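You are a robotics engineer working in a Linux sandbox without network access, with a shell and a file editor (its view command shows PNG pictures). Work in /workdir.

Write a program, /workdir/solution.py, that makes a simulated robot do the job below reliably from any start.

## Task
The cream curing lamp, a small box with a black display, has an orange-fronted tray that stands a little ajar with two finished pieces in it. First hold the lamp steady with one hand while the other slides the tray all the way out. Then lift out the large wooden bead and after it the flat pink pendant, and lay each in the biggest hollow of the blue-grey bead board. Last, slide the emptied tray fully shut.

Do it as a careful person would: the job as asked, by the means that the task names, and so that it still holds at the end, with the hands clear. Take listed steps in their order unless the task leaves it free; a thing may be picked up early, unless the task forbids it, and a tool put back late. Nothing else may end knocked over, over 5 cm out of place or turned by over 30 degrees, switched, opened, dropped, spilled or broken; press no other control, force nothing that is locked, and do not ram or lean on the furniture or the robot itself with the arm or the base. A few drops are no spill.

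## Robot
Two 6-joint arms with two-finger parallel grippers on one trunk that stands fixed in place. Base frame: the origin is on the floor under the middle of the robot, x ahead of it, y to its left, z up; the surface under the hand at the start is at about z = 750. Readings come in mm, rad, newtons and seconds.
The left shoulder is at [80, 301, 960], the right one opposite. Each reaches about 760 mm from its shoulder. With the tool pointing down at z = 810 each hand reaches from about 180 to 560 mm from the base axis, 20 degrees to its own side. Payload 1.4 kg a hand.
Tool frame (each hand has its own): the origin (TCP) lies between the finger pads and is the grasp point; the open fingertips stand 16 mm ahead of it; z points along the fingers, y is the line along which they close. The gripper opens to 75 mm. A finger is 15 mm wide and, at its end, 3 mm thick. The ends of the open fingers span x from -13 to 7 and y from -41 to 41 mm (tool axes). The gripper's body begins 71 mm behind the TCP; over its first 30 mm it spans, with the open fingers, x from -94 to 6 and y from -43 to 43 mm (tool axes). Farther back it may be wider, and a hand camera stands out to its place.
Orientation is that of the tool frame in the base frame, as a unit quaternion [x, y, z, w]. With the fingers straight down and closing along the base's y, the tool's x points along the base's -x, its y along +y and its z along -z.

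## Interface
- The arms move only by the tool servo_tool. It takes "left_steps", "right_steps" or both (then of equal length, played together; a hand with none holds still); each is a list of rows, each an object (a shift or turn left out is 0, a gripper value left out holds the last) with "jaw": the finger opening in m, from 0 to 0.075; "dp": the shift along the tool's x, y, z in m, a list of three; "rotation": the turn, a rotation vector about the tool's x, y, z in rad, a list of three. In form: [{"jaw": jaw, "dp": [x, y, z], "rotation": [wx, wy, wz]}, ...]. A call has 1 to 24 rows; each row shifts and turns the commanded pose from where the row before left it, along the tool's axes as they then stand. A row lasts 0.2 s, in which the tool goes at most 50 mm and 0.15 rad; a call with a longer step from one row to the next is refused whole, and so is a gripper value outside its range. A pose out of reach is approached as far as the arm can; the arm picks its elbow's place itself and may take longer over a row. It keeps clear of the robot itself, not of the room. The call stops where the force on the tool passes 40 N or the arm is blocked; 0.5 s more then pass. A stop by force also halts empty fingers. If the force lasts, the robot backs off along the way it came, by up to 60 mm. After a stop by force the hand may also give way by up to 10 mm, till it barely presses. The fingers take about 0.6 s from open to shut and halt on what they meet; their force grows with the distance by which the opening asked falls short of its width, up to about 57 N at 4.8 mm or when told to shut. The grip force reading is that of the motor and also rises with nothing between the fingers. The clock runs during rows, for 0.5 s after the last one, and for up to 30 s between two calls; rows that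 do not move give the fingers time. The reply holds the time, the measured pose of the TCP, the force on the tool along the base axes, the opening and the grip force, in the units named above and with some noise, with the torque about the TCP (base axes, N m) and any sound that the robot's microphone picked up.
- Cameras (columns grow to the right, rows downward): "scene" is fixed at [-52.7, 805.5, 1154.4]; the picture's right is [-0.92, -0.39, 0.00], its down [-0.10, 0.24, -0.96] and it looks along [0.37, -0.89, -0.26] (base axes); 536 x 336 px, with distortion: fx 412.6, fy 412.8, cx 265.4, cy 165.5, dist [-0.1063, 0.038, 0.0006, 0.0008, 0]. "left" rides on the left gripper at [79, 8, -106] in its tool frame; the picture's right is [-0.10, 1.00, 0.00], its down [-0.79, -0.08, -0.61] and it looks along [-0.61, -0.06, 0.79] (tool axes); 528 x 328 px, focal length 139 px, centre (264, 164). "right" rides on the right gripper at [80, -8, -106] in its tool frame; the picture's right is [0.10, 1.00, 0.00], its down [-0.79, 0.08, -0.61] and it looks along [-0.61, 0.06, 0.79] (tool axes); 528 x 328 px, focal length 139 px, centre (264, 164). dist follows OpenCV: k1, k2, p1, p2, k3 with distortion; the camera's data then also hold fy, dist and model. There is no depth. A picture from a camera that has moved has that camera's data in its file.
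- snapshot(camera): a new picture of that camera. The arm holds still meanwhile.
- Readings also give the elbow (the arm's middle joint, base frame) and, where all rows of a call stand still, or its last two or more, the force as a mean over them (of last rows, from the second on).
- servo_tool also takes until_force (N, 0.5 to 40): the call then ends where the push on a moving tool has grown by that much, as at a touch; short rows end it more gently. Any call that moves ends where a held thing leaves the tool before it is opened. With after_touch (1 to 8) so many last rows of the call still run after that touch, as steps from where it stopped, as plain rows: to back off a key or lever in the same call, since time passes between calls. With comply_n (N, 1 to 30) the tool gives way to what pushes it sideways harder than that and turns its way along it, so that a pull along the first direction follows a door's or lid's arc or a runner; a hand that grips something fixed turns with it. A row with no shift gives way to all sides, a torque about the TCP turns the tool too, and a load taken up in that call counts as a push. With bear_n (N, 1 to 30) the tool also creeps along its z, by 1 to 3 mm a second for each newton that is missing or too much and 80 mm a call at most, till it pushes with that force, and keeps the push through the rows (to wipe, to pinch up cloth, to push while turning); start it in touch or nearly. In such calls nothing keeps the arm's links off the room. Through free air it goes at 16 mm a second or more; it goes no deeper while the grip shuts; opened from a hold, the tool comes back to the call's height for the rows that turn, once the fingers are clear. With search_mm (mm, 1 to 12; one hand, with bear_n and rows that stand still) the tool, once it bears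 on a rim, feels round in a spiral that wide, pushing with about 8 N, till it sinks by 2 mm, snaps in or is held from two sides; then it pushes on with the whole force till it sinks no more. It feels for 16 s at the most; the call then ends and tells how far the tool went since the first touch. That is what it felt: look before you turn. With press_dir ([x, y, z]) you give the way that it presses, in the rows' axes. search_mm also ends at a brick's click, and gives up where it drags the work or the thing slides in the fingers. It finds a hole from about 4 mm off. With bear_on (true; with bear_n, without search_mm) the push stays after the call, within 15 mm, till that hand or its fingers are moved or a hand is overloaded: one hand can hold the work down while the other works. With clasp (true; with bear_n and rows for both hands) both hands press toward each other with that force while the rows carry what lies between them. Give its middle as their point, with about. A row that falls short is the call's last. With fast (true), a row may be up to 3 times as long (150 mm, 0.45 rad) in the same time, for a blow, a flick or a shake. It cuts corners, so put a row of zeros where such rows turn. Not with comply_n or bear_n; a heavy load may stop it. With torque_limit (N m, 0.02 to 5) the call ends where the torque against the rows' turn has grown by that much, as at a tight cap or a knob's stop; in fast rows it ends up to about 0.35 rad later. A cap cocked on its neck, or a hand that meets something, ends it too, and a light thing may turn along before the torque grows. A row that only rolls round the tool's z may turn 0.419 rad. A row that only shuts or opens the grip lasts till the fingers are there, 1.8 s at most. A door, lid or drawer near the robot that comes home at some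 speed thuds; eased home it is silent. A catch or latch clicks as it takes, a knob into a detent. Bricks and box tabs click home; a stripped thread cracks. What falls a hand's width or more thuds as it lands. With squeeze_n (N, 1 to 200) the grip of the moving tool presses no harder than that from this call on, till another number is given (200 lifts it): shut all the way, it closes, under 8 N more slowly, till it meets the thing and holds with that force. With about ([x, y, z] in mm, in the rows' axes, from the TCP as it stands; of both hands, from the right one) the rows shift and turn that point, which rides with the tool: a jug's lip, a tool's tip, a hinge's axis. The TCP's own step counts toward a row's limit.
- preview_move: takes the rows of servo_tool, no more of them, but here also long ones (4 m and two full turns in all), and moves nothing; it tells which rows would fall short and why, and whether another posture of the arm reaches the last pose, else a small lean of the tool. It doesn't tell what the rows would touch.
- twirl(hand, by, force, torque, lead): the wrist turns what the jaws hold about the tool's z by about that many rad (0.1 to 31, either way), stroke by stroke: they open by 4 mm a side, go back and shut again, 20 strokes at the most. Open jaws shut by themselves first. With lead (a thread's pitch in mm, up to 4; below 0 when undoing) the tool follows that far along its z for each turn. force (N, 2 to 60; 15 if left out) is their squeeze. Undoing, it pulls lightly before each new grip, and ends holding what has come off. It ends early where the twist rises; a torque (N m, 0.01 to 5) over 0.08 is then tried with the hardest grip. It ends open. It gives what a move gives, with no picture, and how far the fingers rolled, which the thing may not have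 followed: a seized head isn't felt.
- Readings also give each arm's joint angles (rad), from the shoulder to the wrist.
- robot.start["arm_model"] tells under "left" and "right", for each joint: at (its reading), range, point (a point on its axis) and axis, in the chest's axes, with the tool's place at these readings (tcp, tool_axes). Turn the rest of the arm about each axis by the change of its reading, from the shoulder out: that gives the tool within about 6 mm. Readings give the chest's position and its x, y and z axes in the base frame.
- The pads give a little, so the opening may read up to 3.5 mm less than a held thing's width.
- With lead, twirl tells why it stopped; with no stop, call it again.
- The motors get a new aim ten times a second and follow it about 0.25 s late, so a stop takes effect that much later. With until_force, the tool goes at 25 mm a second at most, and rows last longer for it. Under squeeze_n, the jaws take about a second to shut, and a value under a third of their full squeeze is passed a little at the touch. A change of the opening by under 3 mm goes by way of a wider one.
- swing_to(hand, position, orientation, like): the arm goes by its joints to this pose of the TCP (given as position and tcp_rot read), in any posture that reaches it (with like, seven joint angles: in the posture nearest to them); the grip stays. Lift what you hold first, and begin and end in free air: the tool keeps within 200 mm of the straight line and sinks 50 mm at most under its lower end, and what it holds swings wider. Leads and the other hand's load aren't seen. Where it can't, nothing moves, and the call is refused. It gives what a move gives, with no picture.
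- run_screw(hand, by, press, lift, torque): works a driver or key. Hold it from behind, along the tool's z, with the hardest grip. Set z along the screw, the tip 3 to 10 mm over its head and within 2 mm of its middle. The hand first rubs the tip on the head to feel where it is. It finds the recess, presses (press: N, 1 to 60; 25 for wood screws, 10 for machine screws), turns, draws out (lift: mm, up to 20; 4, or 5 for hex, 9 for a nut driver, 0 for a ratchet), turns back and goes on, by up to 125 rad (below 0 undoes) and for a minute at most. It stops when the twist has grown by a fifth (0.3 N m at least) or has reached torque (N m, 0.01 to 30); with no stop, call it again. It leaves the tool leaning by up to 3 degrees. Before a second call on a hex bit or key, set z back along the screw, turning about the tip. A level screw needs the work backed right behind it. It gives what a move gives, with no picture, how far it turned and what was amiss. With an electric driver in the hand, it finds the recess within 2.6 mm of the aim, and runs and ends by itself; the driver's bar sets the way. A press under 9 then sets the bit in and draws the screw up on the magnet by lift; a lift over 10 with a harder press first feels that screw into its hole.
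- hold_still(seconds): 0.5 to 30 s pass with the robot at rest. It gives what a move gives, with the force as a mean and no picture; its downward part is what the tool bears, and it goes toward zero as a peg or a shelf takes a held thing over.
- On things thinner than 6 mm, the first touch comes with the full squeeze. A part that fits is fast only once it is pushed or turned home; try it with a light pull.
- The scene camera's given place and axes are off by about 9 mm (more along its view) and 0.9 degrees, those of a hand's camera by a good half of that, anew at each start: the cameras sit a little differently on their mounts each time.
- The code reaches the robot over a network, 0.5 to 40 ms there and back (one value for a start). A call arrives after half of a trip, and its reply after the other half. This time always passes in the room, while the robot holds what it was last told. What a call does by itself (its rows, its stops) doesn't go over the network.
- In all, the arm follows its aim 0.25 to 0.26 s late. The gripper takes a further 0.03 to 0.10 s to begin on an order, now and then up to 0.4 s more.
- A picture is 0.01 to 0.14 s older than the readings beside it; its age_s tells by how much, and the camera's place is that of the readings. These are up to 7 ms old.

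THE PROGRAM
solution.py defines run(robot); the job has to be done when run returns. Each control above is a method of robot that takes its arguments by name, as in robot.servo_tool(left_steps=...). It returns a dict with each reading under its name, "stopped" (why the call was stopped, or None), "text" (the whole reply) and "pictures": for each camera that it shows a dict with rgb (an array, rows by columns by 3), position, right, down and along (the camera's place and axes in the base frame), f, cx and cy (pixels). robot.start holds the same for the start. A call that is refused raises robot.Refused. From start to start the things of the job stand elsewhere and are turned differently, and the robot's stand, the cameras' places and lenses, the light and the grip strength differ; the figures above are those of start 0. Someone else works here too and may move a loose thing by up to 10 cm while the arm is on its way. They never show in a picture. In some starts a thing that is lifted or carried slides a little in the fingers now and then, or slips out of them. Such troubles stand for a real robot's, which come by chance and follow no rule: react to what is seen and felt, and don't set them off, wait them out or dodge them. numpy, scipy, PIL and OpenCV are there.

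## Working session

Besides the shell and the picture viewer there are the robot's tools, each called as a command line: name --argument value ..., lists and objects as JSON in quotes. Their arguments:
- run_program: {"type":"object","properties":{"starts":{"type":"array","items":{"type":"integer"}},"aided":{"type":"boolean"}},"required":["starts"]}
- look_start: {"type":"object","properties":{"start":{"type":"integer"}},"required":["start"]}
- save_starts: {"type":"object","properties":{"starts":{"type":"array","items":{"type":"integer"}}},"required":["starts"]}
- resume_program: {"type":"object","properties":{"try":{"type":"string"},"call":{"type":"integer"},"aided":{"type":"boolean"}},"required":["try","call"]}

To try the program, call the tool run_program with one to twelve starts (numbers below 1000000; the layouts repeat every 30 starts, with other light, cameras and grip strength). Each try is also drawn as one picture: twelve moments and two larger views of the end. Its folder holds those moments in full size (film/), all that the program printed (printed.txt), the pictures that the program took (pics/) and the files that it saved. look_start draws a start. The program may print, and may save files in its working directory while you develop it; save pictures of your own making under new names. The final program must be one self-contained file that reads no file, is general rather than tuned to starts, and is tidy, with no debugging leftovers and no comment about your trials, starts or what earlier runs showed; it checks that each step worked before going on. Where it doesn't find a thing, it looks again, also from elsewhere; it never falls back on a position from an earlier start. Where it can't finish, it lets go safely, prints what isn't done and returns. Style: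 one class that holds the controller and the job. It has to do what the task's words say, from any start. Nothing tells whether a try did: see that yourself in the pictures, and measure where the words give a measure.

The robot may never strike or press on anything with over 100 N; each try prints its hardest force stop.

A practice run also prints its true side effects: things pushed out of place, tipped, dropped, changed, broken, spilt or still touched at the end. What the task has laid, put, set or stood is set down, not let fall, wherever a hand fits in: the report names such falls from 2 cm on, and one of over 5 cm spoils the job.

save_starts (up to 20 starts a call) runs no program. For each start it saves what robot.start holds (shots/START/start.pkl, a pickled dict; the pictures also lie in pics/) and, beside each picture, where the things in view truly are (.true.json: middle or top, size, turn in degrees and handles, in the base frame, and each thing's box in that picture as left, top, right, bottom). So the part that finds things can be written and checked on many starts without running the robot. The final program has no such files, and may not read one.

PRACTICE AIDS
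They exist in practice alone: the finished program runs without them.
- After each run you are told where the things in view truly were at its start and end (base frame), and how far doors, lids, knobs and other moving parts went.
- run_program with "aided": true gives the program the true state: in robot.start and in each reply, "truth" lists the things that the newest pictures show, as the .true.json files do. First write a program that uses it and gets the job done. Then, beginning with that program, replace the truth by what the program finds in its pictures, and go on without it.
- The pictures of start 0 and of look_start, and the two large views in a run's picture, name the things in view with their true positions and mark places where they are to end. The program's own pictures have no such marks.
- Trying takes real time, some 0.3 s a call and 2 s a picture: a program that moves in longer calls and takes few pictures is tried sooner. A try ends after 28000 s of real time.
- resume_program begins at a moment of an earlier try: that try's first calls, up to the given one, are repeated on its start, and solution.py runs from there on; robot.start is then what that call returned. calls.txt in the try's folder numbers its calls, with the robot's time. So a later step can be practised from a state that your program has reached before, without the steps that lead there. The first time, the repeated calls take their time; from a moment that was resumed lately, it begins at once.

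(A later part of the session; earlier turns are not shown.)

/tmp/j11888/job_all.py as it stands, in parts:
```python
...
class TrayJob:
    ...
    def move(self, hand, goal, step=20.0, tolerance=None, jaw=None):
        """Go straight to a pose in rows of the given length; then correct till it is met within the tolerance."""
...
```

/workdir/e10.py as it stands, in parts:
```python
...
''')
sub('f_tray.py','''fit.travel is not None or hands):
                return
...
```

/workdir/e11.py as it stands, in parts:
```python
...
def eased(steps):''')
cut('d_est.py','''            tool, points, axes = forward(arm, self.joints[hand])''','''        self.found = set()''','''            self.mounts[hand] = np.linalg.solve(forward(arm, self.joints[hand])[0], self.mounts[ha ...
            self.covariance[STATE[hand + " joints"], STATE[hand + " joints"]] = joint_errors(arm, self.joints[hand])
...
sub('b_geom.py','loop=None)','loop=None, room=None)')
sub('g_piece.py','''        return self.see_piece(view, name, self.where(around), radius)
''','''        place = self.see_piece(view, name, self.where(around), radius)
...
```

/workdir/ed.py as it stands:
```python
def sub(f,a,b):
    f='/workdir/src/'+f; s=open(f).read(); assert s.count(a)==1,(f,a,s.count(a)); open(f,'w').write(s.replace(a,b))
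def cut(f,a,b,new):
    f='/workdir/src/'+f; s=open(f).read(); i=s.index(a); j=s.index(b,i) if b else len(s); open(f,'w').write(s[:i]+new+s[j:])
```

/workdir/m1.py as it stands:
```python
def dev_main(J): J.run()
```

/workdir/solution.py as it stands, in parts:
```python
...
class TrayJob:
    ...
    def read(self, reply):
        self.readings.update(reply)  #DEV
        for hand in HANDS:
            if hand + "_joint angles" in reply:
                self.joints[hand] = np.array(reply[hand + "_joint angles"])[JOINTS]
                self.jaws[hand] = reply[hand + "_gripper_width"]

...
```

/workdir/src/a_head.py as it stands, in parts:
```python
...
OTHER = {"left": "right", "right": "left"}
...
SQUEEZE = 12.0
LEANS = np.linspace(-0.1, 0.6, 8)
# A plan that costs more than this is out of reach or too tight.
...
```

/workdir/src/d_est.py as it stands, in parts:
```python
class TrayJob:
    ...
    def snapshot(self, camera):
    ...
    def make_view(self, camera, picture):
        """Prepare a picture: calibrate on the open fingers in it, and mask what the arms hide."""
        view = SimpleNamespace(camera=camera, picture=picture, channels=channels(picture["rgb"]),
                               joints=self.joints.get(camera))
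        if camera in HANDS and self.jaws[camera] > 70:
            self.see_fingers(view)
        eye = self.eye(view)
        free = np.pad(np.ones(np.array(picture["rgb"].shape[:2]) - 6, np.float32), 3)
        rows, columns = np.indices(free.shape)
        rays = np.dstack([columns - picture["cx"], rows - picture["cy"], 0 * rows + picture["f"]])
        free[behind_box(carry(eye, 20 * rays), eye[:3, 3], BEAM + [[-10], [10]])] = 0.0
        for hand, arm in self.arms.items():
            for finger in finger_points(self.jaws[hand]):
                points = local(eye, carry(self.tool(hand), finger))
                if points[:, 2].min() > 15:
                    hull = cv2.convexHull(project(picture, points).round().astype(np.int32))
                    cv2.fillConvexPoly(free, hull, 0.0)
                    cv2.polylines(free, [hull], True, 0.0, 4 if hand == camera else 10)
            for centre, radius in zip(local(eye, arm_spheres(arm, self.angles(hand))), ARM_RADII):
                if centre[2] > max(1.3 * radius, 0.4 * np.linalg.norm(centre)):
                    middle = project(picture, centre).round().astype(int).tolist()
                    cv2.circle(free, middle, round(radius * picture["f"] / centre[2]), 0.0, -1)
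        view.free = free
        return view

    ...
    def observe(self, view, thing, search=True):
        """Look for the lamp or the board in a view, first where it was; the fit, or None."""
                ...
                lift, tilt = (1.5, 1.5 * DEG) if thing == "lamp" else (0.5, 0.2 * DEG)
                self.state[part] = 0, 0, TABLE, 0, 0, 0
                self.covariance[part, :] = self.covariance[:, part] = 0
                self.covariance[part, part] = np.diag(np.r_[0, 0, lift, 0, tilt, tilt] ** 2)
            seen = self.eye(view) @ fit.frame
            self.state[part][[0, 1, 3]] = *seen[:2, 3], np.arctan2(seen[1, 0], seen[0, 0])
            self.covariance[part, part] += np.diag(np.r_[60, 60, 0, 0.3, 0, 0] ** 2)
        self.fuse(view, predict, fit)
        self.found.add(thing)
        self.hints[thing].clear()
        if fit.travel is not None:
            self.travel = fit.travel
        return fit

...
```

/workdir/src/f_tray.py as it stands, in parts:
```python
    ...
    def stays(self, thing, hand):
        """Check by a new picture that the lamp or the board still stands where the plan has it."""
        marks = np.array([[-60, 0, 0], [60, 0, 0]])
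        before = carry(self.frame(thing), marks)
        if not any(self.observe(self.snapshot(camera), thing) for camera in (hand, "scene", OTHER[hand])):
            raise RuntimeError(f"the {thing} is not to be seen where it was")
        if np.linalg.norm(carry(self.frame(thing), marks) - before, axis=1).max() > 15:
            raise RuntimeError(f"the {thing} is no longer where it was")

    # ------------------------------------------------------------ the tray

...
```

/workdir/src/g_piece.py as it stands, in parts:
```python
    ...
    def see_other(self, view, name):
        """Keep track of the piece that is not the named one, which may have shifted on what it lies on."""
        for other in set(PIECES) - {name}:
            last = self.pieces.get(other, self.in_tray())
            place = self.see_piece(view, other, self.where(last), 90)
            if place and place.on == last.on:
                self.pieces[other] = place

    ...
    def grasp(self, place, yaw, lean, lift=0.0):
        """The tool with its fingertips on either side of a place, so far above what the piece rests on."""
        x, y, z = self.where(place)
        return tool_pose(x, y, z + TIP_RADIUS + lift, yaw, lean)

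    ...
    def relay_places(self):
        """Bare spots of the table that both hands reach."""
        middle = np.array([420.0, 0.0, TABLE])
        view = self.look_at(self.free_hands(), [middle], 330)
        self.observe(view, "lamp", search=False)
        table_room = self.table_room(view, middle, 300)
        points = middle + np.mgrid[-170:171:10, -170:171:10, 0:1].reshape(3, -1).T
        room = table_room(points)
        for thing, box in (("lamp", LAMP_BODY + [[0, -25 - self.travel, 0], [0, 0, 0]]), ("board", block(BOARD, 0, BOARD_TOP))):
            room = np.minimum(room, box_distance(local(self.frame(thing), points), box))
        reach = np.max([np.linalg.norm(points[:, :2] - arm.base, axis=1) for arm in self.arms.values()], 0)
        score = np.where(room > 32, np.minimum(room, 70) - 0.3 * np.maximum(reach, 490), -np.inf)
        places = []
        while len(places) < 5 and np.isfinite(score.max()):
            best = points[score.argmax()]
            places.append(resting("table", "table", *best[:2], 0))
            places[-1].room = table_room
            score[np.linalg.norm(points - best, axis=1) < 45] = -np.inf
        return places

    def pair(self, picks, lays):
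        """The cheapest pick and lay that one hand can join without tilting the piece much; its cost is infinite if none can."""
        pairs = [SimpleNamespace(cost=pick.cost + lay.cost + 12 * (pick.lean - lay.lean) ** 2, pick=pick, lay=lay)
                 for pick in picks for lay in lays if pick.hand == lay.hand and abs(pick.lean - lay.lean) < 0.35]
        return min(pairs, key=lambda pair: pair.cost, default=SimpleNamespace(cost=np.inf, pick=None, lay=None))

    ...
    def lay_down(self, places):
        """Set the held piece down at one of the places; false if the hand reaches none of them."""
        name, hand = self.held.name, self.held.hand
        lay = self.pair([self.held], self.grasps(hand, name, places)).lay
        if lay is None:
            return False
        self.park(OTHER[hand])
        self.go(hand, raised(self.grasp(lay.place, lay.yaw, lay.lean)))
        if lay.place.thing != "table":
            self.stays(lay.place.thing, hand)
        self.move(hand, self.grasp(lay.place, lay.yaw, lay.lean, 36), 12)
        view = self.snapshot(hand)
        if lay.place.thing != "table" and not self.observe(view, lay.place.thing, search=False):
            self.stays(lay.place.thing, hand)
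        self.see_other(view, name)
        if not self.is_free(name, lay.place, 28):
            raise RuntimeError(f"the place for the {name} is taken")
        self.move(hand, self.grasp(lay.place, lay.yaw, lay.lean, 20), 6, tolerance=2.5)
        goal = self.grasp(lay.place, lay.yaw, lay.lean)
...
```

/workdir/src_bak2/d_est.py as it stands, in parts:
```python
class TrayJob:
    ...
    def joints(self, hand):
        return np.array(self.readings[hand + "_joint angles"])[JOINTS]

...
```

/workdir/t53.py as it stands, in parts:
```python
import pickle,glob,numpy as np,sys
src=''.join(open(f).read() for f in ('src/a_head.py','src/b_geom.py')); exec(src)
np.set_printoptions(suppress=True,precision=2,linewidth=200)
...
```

```bash
cd /workdir && python3 - <<'EOF'
from ed import *
sub('a_head.py','LEANS = np.linspace(-0.1, 0.6, 8)','LEANS = np.linspace(-0.2, 0.6, 9)')
sub('g_piece.py','abs(pick.lean - lay.lean) < 0.35]','abs(pick.lean - lay.lean) < 0.45]')
sub('g_piece.py','while len(places) < 5 and','while len(places) < 8 and')
sub('d_est.py','''                               joints=self.joints.get(camera))''','''                               joints=self.joints.get(camera), fitted={"table"})''')
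sub('d_est.py','''        self.found.add(thing)
        self.hints''','''        self.found.add(thing)
        view.fitted.add(thing)
        self.hints''')
sub('g_piece.py','''            if place and place.on == last.on:''','''            if place and place.on == last.on and place.thing in view.fitted:''')
sub('f_tray.py','''still stands where the plan has it."""''','''still stands where the plan has it; that view."""''')
sub('f_tray.py','''        if not any(self.observe(self.snapshot(camera), thing) for camera in (hand, "scene", OTHER[hand])):
            raise''','''        view = next((view for view in map(self.snapshot, (hand, "scene", OTHER[hand])) if self.observe(view, thing)), None)
        if view is None:
            raise''')
sub('f_tray.py','''            raise RuntimeError(f"the {thing} is no longer where it was")
''','''            raise RuntimeError(f"the {thing} is no longer where it was")
        return view
''')
sub('g_piece.py','''        if lay.place.thing != "table":
            self.stays(lay.place.thing, hand)
        self.move(hand, self.grasp(lay.place, lay.yaw, lay.lean, 36), 12)''','''        if lay.place.thing != "table":
            self.see_other(self.stays(lay.place.thing, hand), name)
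        self.move(hand, self.grasp(lay.place, lay.yaw, lay.lean, 36), 12)''')
EOF
sed -n '/^def colour_spots/,/^def loop_heading/p' src/c_vision.py; sed -n '/def veiled/,/def table_room/p' src/d_est.py; sed -n '/def resting_place/,/def veiled/p' src/d_est.py
```

```text
def colour_spots(view, plane, name, radius):
    """Places in a plane where a piece's colour stands out from the surroundings, the clearest first."""
    cell, width = 2.0, PIECES[name].width
    image, valid, grid = plan_view(view, plane, radius, cell, view.channels[name])
    inner, outer = (cv2.GaussianBlur(image * valid, (0, 0), share * width / cell) for share in (0.25, 0.7))
    score = (inner - outer) * valid
    peaks = (score > 0.04) & (score == cv2.dilate(score, np.ones((7, 7))))
    return grid[peaks][np.argsort(-score[peaks])]


def measure_piece(view, plane, name):
    """The middle (in the camera's axes) of the piece near a plane's origin; None if something else is there."""
    size = PIECES[name].radius
    if name == "bead":
        # A bead looks alike from all sides: face the plane toward the camera.
        sight = plane[:3, 3] / np.linalg.norm(plane[:3, 3])
        across = np.cross([0, 1, 0], sight) / np.hypot(sight[0], sight[2])
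        plane = from_axes([across, np.cross(sight, across), sight], plane[:3, 3])
    spokes, radii = circle(0, 0, 1, 0, 32)[:, :3], np.arange(0, 1.9, 0.04)
    x, y = spokes[:, :2].T
    # The outline's terms: shift, radius, and the oval look of a tilted piece.
    rows, stiffness = np.c_[x, y, 1 + 0 * x, x * x - y * y, 2 * x * y], np.diag([0, 0, 0, 1, 1]) * (99 if name == "bead" else 0.6)
    for _ in range(4):
        pixels = project(view.picture, carry(plane, size * radii[:, None] * spokes[:, None]))
        values, valid = sample(view.channels[name], pixels), sample(view.free, pixels) > 0.9
        drop = -gaussian_filter1d(values, 2.0, axis=1, order=1) / 0.04 * np.exp(-0.5 * ((radii - 1) / 0.45) ** 2)
        edges, strength = radii[drop.argmax(1)], drop.max(1) * valid[:, radii < 1.15].all(1)
        fit = np.array([0, 0, np.median(edges), 0, 0])
        for spread in (0.5, 0.3, 0.15, 0.1):
            weights = np.clip(strength, 1e-6, 0.6) / (1 + ((edges - rows @ fit) / spread) ** 2) ** 2
            fit = np.linalg.solve(rows.T @ (rows * weights[:, None]) + stiffness, rows.T @ (weights * edges))
        plane = plane @ pose(*np.clip(size * fit[:2], -size, size))
    oval = np.hypot(*fit[3:])
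    inner, outer = radii < max(0.7 - oval, 0.3), radii > 1.45
    inside, outside = np.median(values[:, inner]), np.median(values[:, outer])
    on_outline = np.mean((np.abs(edges - rows @ fit) < 0.16) & (strength > 0.2))
    tint = sample(view.channels["tint"], pixels)
    (red, _, light), shading = np.median(tint[:, inner], (0, 1)), tint[:, inner, 2].std()
    view.shapes = getattr(view, 'shapes', []) + [(name, inside, outside, fit[2], on_outline, oval, red, shading)]  #DEV
    shape = 0.9 < fit[2] + oval < 1.4 and oval < 0.4 and on_outline > 0.72
    colour = inside > 0.15 and inside - outside > 0.11 and red < 0.35 and np.mean(tint[:, outer, 0] < 0.09) > 0.55
    # Wood is reddish, shaded and rather dark; resin is even.
    surface = red + min(shading, 0.2) / 2 - light / 8 > 0.195 if name == "bead" else shading < 0.12
    return plane[:3, 3] if shape and colour and surface else None


def loop_heading(view, plane):
    def veiled(self, view, name, place):
        """Whether the orange front, which lends its colour to all behind it, covers some of a piece at that place."""
        disc = self.where(place) + circle(0, 0, 0.6 * PIECES[name].radius, PIECES[name].middle, 8)[:, :3]
        lamp = self.frame("lamp")
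        return behind_box(local(lamp, disc), local(lamp, self.eye(view)[:3, 3]), slid(PANEL, self.travel) + [[-1], [1]]).any()

    def table_room(self, view, middle, radius, spared=0.0):
    def resting_place(self, eye, point, name):
        """Where a piece lies that is seen from the eye toward a point: on the lamp, the tray, the board or the table."""
        levels = [("lamp top", "lamp", LAMP_TOP, [(-66, 66, -51, 51)]),
                  ("tray", "lamp", TRAY_FLOOR, [slid(PAN, self.travel)[:, :2].T.ravel()]),
                  ("big hollow", "board", HOLLOW_FLOOR, [BIG_HOLLOW]), ("small hollow", "board", HOLLOW_FLOOR, SMALL_HOLLOWS),
                  ("board top", "board", BOARD_TOP - 3 * (name == "bead"), [BOARD]), ("table", "table", 0.0, None)]
        for on, thing, height, areas in levels:
            a, b = local(self.frame(thing), [eye, point])
            x, y, _ = a + (b - a) * (height + PIECES[name].middle - a[2]) / (b[2] - a[2])
            if areas is None or any(within(area, x, y) for area in areas):
                return resting(on, thing, x, y, height)

    def where(self, place):
        return carry(self.frame(place.thing), place.at)

    def veiled(self, view, name, place):
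```

```bash
cd /workdir && ls && cat mk.sh && cat final.sh && sh mk.sh m1.py && wc -l solution.py && python3 -c "import ast;ast.parse(open('solution.py').read())" && diff -r src_bak8 src
```

```text
__pycache__
ba.py
base.py
br.sh
cam.py
crop.py
dev.py
e1.py
e10.py
e11.py
e2.py
e3.py
e4.py
e5.py
e6.py
e7.py
e8.py
e9.py
ed.py
fake.py
fb.py
final.sh
fit.py
fk.sh
g.py
kin.py
m1.py
m2.py
m3.py
m4.py
m5.py
mk.sh
mont.py
offline.py
pc.sh
pics
plot.py
probe1.py
res.sh
runs
sh.sh
shots
solution.py
src
src_bak1
src_bak2
src_bak3
src_bak4
src_bak5
src_bak6
src_bak7
src_bak8
start0
t.py
t1.py
t10.py
t11.py
t12.py
t13.py
t14.py
t15.py
t16.py
t17.py
t18.py
t19.py
t1b.py
t2.py
t20.py
t21.py
t22.py
t23.py
t24.py
t25.py
t26.py
t27.py
t28.py
t29.py
t3.py
t30.py
t31.py
t32.py
t33.py
t34.py
t35.py
t36.py
t37.py
t38.py
t39.py
t4.py
t40.py
t41.py
t42.py
t43.py
t44.py
t45.py
t46.py
t47.py
t48.py
t49.py
t5.py
t50.py
t51.py
t52.py
t53.py
t54.py
t55.py
t56.py
t57.py
t58.py
t59.py
t6.py
t60.py
t61.py
t62.py
t63.py
t64.py
t65.py
t66.py
t67.py
t7.py
t8.py
t9.py
tab.py
cat src/[a-y]_*.py dev.py $1 > solution.py; python3 -m py_compile solution.py
cat src/[a-z]_*.py | grep -v '#DEV$' | python3 -c "
import sys,re
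s=sys.stdin.read()
s=re.sub(r'\n\n\n+(    [#d])',r'\n\n\1',s)
s=re.sub(r'\n\n\n\n+','\n\n\n',s)
sys.stdout.write(s)" > solution.py
python3 -m py_compile solution.py && wc -l solution.py
1708 solution.py
diff -r src_bak8/a_head.py src/a_head.py
61c61
< LEANS = np.linspace(-0.1, 0.6, 8)
---
> LEANS = np.linspace(-0.2, 0.6, 9)
63a64
> HOLD_LIMIT = 6.0
diff -r src_bak8/d_est.py src/d_est.py
90c90
<                                joints=self.joints.get(camera))
---
>                                joints=self.joints.get(camera), fitted={"table"})
218a219
>         view.fitted.add(thing)
diff -r src_bak8/f_tray.py src/f_tray.py
54c54
<         """Check by a new picture that the lamp or the board still stands where the plan has it."""
---
>         """Check by a new picture that the lamp or the board still stands where the plan has it; that view."""
57c57,58
<         if not any(self.observe(self.snapshot(camera), thing) for camera in (hand, "scene", OTHER[hand])):
---
>         view = next((view for view in map(self.snapshot, (hand, "scene", OTHER[hand])) if self.observe(view, thing)), None)
>         if view is None:
60a62
>         return view
133c135
<         steady = cost < COST_LIMIT / 3 and self.attempt(self.hold_lamp, hand, hold, 8)
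---
>         steady = cost < HOLD_LIMIT and self.attempt(self.hold_lamp, hand, hold, 8)
diff -r src_bak8/g_piece.py src/g_piece.py
12c12
<             if place and place.on == last.on:
---
>             if place and place.on == last.on and place.thing in view.fitted:
90c90
<                       for j, k in enumerate(cost.argmin(0))]
---
>                       for j, k in enumerate(cost.argmin(0)) if cost[k, j] < COST_LIMIT]
99c99
<         spots = [(-30, 44), (-20, 44), (20, 44), (30, 44), (-38, 32), (38, 56), (38, 32), (-38, 56)]
---
>         spots = [(-30, 44), (-20, 44), (20, 44), (30, 44), (-8, 40), (8, 40), (-38, 32), (38, 56), (38, 32), (-38, 56)]
116c116
<         while len(places) < 5 and np.isfinite(score.max()):
---
>         while len(places) < 8 and np.isfinite(score.max()):
126,127c126
<                  for pick in picks for lay in lays
<                  if pick.hand == lay.hand and abs(pick.lean - lay.lean) < 0.35 and max(pick.cost, lay.cost) < COST_LIMIT]
---
>                  for pick in picks for lay in lays if pick.hand == lay.hand and abs(pick.lean - lay.lean) < 0.45]
131,132c130,132
<         """How to pick a piece up, and the spot of the table for a change of hands if no hand reaches both ends well."""
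<         picks = [pick for hand in HANDS for pick in self.grasps(hand, name, [self.pieces[name]])]
---
>         """How to pick a piece up, and the spot of the table for a change of hands if no hand serves both ends well."""
>         place = self.pieces[name]
>         picks = [pick for hand in HANDS for pick in self.grasps(hand, name, [place])]
133a134,137
>         # A touch on the tray rocks the light lamp and tugs at its cord, so the other hand needs room to steady it.
>         for pick in picks if place.on == "tray" else []:
>             hold = self.plan_hold(OTHER[pick.hand], self.grasp(place, pick.yaw, pick.lean)[None])[1]
>             pick.cost += hold / 2 if hold < HOLD_LIMIT - 1 else COST_LIMIT
136,137c140
<         if direct.pick is None or direct.pick.cost > COST_LIMIT / 2 and self.pieces[name].on == "tray":
<             layer = min(lays, key=lambda lay: lay.cost).hand
---
>         if direct.pick is None or direct.pick.cost > 0.75 * COST_LIMIT and place.on == "tray":
139,140c142
<                 first = self.pair(picks, self.grasps(OTHER[layer], name, [spot]))
<                 second = self.pair(self.grasps(layer, name, [spot]), lays)
---
>                 there = [grasp for hand in HANDS for grasp in self.grasps(hand, name, [spot])]
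142,143c144,148
<                 plans.append((first.cost + second.cost + 0.6 * crowding(room, 70), first.pick, [spot]))
<                 self.say('relay', spot.at, room, first.cost, second.cost)  #DEV
---
>                 for hand in HANDS:
>                     first = self.pair([pick for pick in picks if pick.hand == hand], there)
>                     second = self.pair(there, [lay for lay in lays if lay.hand != hand])
>                     plans.append((first.cost + second.cost + 0.6 * crowding(room, 70), first.pick, [spot]))
>                     if np.isfinite(first.cost + second.cost): self.say('relay', hand, spot.at, room, first.cost, second.cost)  #DEV
189c194
<         # A touch on the tray's floor rocks the light lamp: steady that, or else grip higher. After a miss, grip lower.
---
>         # Grip higher if the lamp is not steadied, and lower after a miss.
230c235
<             self.stays(lay.place.thing, hand)
---
>             self.see_other(self.stays(lay.place.thing, hand), name)
```

run_program --starts '[323,327,314,321]' --aided true

```text
start 323: the program ran to its end; ended at 415 s after 207 calls; force stops 0; side effects: none; picture: runs/051_start323/film.png
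truly, at the start (base frame, mm): uv resin lamp middle [273.0, -35.0, 790.0], turned 118.0 degrees; uv lamp tray middle [310.0, -15.0, 768.0], slid to 20.0 (shut 0.0, open 95.0); large wooden bead middle [320.0, -35.0, 771.0], turned 118.0 degrees; near bead board big well top [218.0, -365.0, 754.0], turned -35.0 degrees; resin pendant middle [298.0, -5.0, 766.0], turned 118.0 degrees; uv lamp start key middle [280.0, 14.0, 829.0], slid to -0.0 (shut 0.0, open 2.0); uv resin lamp plug middle [194.0, -149.0, 771.0], turned -134.0 degrees; uv resin lamp cord middle [214.0, -148.0, 770.0]; clear elastic spool middle [263.0, -472.0, 770.0], turned -35.0 degrees; near bead board middle [192.0, -402.0, 757.0], turned -35.0 degrees; metal bangle middle [520.0, -152.0, 753.0], turned -135.0 degrees; cleaner start key middle [624.0, -260.0, 801.0], slid to -0.0 (shut 0.0, open 2.0); long steel tweezers middle [495.0, -566.0, 780.0], turned 2.0 degrees; pouch drawstring middle [176.0, -576.0, 753.0]; tweezer arm middle [494.0, -577.0, 780.0], turned to -0.0 degrees (shut 0.0, open 8.0); pine bead tray middle [484.0, -574.0, 763.0], turned -135.0 degrees
truly, at the end (base frame, mm): uv resin lamp middle [273.0, -35.0, 790.0], turned 118.0 degrees; uv lamp tray middle [293.0, -25.0, 768.0], slid to -0.0 (shut 0.0, open 95.0); large wooden bead middle [233.0, -379.0, 761.0], turned 135.0 degrees; near bead board big well top [218.0, -365.0, 754.0], turned -34.0 degrees; resin pendant middle [197.0, -352.0, 756.0], turned 52.0 degrees; clear elastic spool middle [263.0, -472.0, 770.0], turned -35.0 degrees; near bead board middle [192.0, -402.0, 757.0], turned -34.0 degrees; pouch drawstring middle [176.0, -576.0, 753.0]; hair claw jaw middle [107.0, -567.0, 767.0], turned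 to -0.0 degrees (shut 0.0, open 38.0); orange segment hair claw middle [109.0, -566.0, 757.0], turned -135.0 degrees; cotton drawstring pouch middle [108.0, -579.0, 752.0], its own corners [[98.0, -502.0, 756.0], [30.0, -573.0, 756.0], [108.0, -652.0, 750.0], [175.0, -592.0, 752.0]], 100% lying open; long steel tweezers middle [495.0, -566.0, 780.0], turned 2.0 degrees; tweezer arm middle [494.0, -577.0, 780.0], turned to -0.0 degrees (shut 0.0, open 8.0); uv resin lamp cord middle [212.0, -144.0, 770.0]; uv resin lamp plug middle [193.0, -141.0, 771.0], turned -130.0 degrees; pine bead tray middle [484.0, -574.0, 763.0], turned -135.0 degrees
truly, parts that move: uv lamp tray slides from 0 (shut) to 95 (open) mm: 20 at the start, -0 to 95 on the way, -0 at the end; uv lamp start key slides from 0 (shut) to 2 (open) mm: -0 at the start, -0 to -0 on the way, -0 at the end; cleaner start key slides from 0 (shut) to 2 (open) mm: -0 at the start, -0 to -0 on the way, -0 at the end; tweezer arm turns from 0 (shut) to 8 (open) degrees: -0 at the start, -0 to -0 on the way, -0 at the end; hair claw jaw turns from 0 (shut) to 38 (open) degrees: -0 at the start, -0 to -0 on the way, -0 at the end; cleaner lid turns from 0 (shut) to 102 (open) degrees: -0 at the start, -0 to -0 on the way, -0 at the end; dial turns from 0 (shut) to 355 (open) degrees: 0 at the start, 0 to 0 on the way, 0 at the end
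Trouble: the pendant is no longer where it was.
Trouble: the fingers missed the pendant.
The job is done.

start 327: the program ran to its end; ended at 506 s after 240 calls; force stops 0; side effects: uv lamp plug tipped; uv lamp plug was pushed out of place; picture: runs/051_start327/film.png
truly, at the start (base frame, mm): uv resin lamp middle [322.0, -11.0, 790.0], turned 153.0 degrees; uv lamp tray middle [341.0, 27.0, 768.0], slid to 20.0 (shut 0.0, open 95.0); large wooden bead middle [361.0, 17.0, 771.0], turned 153.0 degrees; near bead board big well top [274.0, -395.0, 754.0], turned -180.0 degrees; resin pendant middle [325.0, 29.0, 766.0], turned 153.0 degrees; uv lamp start key middle [300.0, 34.0, 829.0], slid to -0.0 (shut 0.0, open 2.0); uv resin lamp plug middle [281.0, -137.0, 771.0], turned -134.0 degrees; uv resin lamp cord middle [303.0, -133.0, 770.0]; white triangle scoop middle [368.0, -307.0, 770.0], turned 26.0 degrees; near bead board middle [274.0, -350.0, 757.0], turned -180.0 degrees; clear elastic spool middle [175.0, -332.0, 770.0], turned 180.0 degrees; metal bangle middle [555.0, -117.0, 753.0], turned -135.0 degrees; resin pendant middle [613.0, -41.0, 752.0], turned -105.0 degrees; cleaner start key middle [660.0, -224.0, 801.0], slid to -0.0 (shut 0.0, open 2.0)
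truly, at the end (base frame, mm): uv resin lamp middle [322.0, -10.0, 790.0], turned 153.0 degrees; uv lamp tray middle [332.0, 9.0, 768.0], slid to -0.0 (shut 0.0, open 95.0); large wooden bead middle [294.0, -395.0, 761.0], turned 74.0 degrees; near bead board big well top [274.0, -395.0, 754.0], turned -180.0 degrees; resin pendant middle [250.0, -396.0, 756.0], turned 110.0 degrees; near bead board middle [274.0, -350.0, 757.0], turned -180.0 degrees; clear elastic spool middle [175.0, -332.0, 770.0], turned 180.0 degrees; white triangle scoop middle [368.0, -307.0, 770.0], turned 26.0 degrees; pouch drawstring middle [211.0, -540.0, 753.0]; hair claw jaw middle [142.0, -532.0, 767.0], turned to -0.0 degrees (shut 0.0, open 38.0); orange segment hair claw middle [144.0, -530.0, 757.0], turned -135.0 degrees; cotton drawstring pouch middle [143.0, -543.0, 752.0], its own corners [[133.0, -467.0, 756.0], [65.0, -538.0, 756.0], [144.0, -616.0, 750.0], [211.0, -557.0, 752.0]], 100% lying open; pouch drawstring middle [124.0, -614.0, 752.0]; long steel tweezers middle [530.0, -531.0, 780.0], turned 2.0 degrees; uv resin lamp cord middle [303.0, -136.0, 763.0]; brown bead strand middle [177.0, -673.0, 760.0]
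truly, parts that move: uv lamp tray slides from 0 (shut) to 95 (open) mm: 20 at the start, -0 to 95 on the way, -0 at the end; uv lamp start key slides from 0 (shut) to 2 (open) mm: -0 at the start, -0 to -0 on the way, -0 at the end; cleaner start key slides from 0 (shut) to 2 (open) mm: -0 at the start, -0 to -0 on the way, -0 at the end; tweezer arm turns from 0 (shut) to 8 (open) degrees: -0 at the start, -0 to -0 on the way, -0 at the end; hair claw jaw turns from 0 (shut) to 38 (open) degrees: -0 at the start, -0 to -0 on the way, -0 at the end; dial turns from 0 (shut) to 355 (open) degrees: 0 at the start, 0 to 0 on the way, 0 at the end
Trouble: the fingers missed the pendant.
The job is done.

start 314: the program ran to its end; ended at 390 s after 196 calls; force stops 0; side effects: none; picture: runs/051_start314/film.png
truly, at the start (base frame, mm): uv resin lamp middle [535.0, 115.0, 790.0], turned -59.0 degrees; uv lamp tray middle [499.0, 93.0, 768.0], slid to 20.0 (shut 0.0, open 95.0); large wooden bead middle [488.0, 112.0, 771.0], turned -59.0 degrees; near bead board big well top [630.0, -165.0, 754.0], turned -126.0 degrees; resin pendant middle [511.0, 83.0, 766.0], turned -59.0 degrees; hair claw jaw middle [425.0, -320.0, 767.0], turned to -0.0 degrees (shut 0.0, open 38.0); clear elastic spool middle [521.0, -207.0, 770.0], turned -126.0 degrees; lid middle [304.0, -410.0, 815.0], turned -135.0 degrees; orange segment hair claw middle [427.0, -318.0, 757.0], turned -135.0 degrees; cotton drawstring pouch middle [426.0, -331.0, 752.0], its own corners [[416.0, -254.0, 756.0], [348.0, -325.0, 756.0], [427.0, -404.0, 750.0], [494.0, -344.0, 752.0]], 100% lying open; uv lamp start key middle [530.0, 65.0, 829.0], slid to -0.0 (shut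 0.0, open 2.0); jar of blue pony beads middle [304.0, -410.0, 784.0], turned -135.0 degrees; pouch drawstring middle [494.0, -328.0, 753.0]; near bead board middle [594.0, -138.0, 757.0], turned -126.0 degrees; pouch drawstring middle [407.0, -401.0, 752.0]; lid middle [251.0, -463.0, 815.0], turned -135.0 degrees
truly, at the end (base frame, mm): uv resin lamp middle [536.0, 115.0, 790.0], turned -59.0 degrees; uv lamp tray middle [517.0, 104.0, 768.0], slid to -0.0 (shut 0.0, open 95.0); large wooden bead middle [610.0, -190.0, 761.0], turned -76.0 degrees; near bead board big well top [630.0, -165.0, 754.0], turned -126.0 degrees; resin pendant middle [634.0, -152.0, 756.0], turned -31.0 degrees; lid middle [251.0, -463.0, 815.0], turned -135.0 degrees; lid middle [304.0, -410.0, 815.0], turned -135.0 degrees; jar of lilac round beads middle [251.0, -463.0, 784.0], turned -135.0 degrees; jar of blue pony beads middle [304.0, -410.0, 784.0], turned -135.0 degrees; teaspoon middle [318.0, -481.0, 757.0], turned -131.0 degrees; kitchen scale middle [184.0, -629.0, 759.0], turned -135.0 degrees; hair claw jaw middle [425.0, -320.0, 767.0], turned to -0.0 degrees (shut 0.0, open 38.0); kitchen scale tare button middle [84.0, -607.0, 769.0], slid to -0.0 (shut 0.0, open 2.0); cotton drawstring pouch middle [426.0, -331.0, 752.0], its own corners [[416.0, -254.0, 756.0], [348.0, -325.0, 756.0], [427.0, -404.0, 750.0], [494.0, -344.0, 752.0]], 100% lying open; orange segment hair claw middle [427.0, -318.0, 757.0], turned -135.0 degrees; jade bead strand middle [431.0, -616.0, 760.0]
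truly, parts that move: uv lamp tray slides from 0 (shut) to 95 (open) mm: 20 at the start, -0 to 95 on the way, -0 at the end; hair claw jaw turns from 0 (shut) to 38 (open) degrees: -0 at the start, -0 to -0 on the way, -0 at the end; uv lamp start key slides from 0 (shut) to 2 (open) mm: -0 at the start, -0 to -0 on the way, -0 at the end; tweezer arm turns from 0 (shut) to 8 (open) degrees: -0 at the start, -0 to -0 on the way, -0 at the end; kitchen scale tare button slides from 0 (shut) to 2 (open) mm: -0 at the start, -0 to -0 on the way, -0 at the end
Trouble: the fingers missed the pendant.
The job is done.

start 321: the program ran to its end; ended at 267 s after 138 calls; force stops 0; side effects: none; picture: runs/051_start321/film.png
truly, at the start (base frame, mm): uv resin lamp middle [392.0, -23.0, 790.0], turned -11.0 degrees; uv lamp tray middle [384.0, -64.0, 768.0], slid to 20.0 (shut 0.0, open 95.0); large wooden bead middle [362.0, -60.0, 771.0], turned -10.0 degrees; near bead board big well top [638.0, -171.0, 754.0], turned -90.0 degrees; resin pendant middle [399.0, -61.0, 766.0], turned -10.0 degrees; uv lamp start key middle [426.0, -60.0, 829.0], slid to -0.0 (shut 0.0, open 2.0); uv resin lamp cord middle [419.0, 66.0, 769.0]; uv resin lamp plug middle [436.0, 68.0, 771.0], turned -92.0 degrees; clear elastic spool middle [576.0, -269.0, 770.0], turned -90.0 degrees; white triangle scoop middle [550.0, -77.0, 770.0], turned 116.0 degrees; near bead board middle [593.0, -171.0, 757.0], turned -90.0 degrees; hair claw jaw middle [576.0, -376.0, 767.0], turned to -0.0 degrees (shut 0.0, open 38.0); orange segment hair claw middle [577.0, -373.0, 757.0], turned -90.0 degrees; cotton drawstring pouch middle [585.0, -383.0, 752.0],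 its own corners [[524.0, -336.0, 756.0], [526.0, -434.0, 756.0], [637.0, -434.0, 750.0], [642.0, -345.0, 752.0]], 100% lying open; metal bangle middle [575.0, 210.0, 753.0], turned -90.0 degrees; lid middle [555.0, -525.0, 815.0], turned -90.0 degrees
truly, at the end (base frame, mm): uv resin lamp middle [392.0, -23.0, 790.0], turned -11.0 degrees; uv lamp tray middle [388.0, -44.0, 768.0], slid to 0.0 (shut 0.0, open 95.0); large wooden bead middle [636.0, -151.0, 761.0], turned 24.0 degrees; near bead board big well top [638.0, -171.0, 754.0], turned -90.0 degrees; resin pendant middle [640.0, -189.0, 756.0], turned -37.0 degrees; lid middle [555.0, -525.0, 815.0], turned -90.0 degrees; jar of blue pony beads middle [555.0, -525.0, 784.0], turned -90.0 degrees; lid middle [555.0, -600.0, 815.0], turned -90.0 degrees; hair claw jaw middle [576.0, -376.0, 767.0], turned to -0.0 degrees (shut 0.0, open 38.0); orange segment hair claw middle [577.0, -373.0, 757.0], turned -90.0 degrees; cotton drawstring pouch middle [585.0, -383.0, 752.0], its own corners [[524.0, -336.0, 756.0], [526.0, -434.0, 756.0], [637.0, -434.0, 750.0], [642.0, -345.0, 752.0]], 100% lying open; jar of lilac round beads middle [555.0, -600.0, 784.0], turned -90.0 degrees; resin pendant middle [573.0, 339.0, 752.0], turned -85.0 degrees; resin pendant middle [563.0, 304.0, 752.0], turned -60.0 degrees; clear elastic spool middle [576.0, -269.0, 770.0], turned -90.0 degrees; dial middle [560.0, 620.0, 798.0], turned to 0.0 degrees (shut 0.0, open 355.0)
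truly, parts that move: uv lamp tray slides from 0 (shut) to 95 (open) mm: 20 at the start, -0 to 95 on the way, 0 at the end; uv lamp start key slides from 0 (shut) to 2 (open) mm: -0 at the start, -0 to -0 on the way, -0 at the end; hair claw jaw turns from 0 (shut) to 38 (open) degrees: -0 at the start, -0 to -0 on the way, -0 at the end; dial turns from 0 (shut) to 355 (open) degrees: 0 at the start, 0 to 0 on the way, 0 at the end; cleaner start key slides from 0 (shut) to 2 (open) mm: -0 at the start, -0 to -0 on the way, -0 at the end; tweezer arm turns from 0 (shut) to 8 (open) degrees: -0 at the start, -0 to -0 on the way, -0 at the end
The job is done.
```

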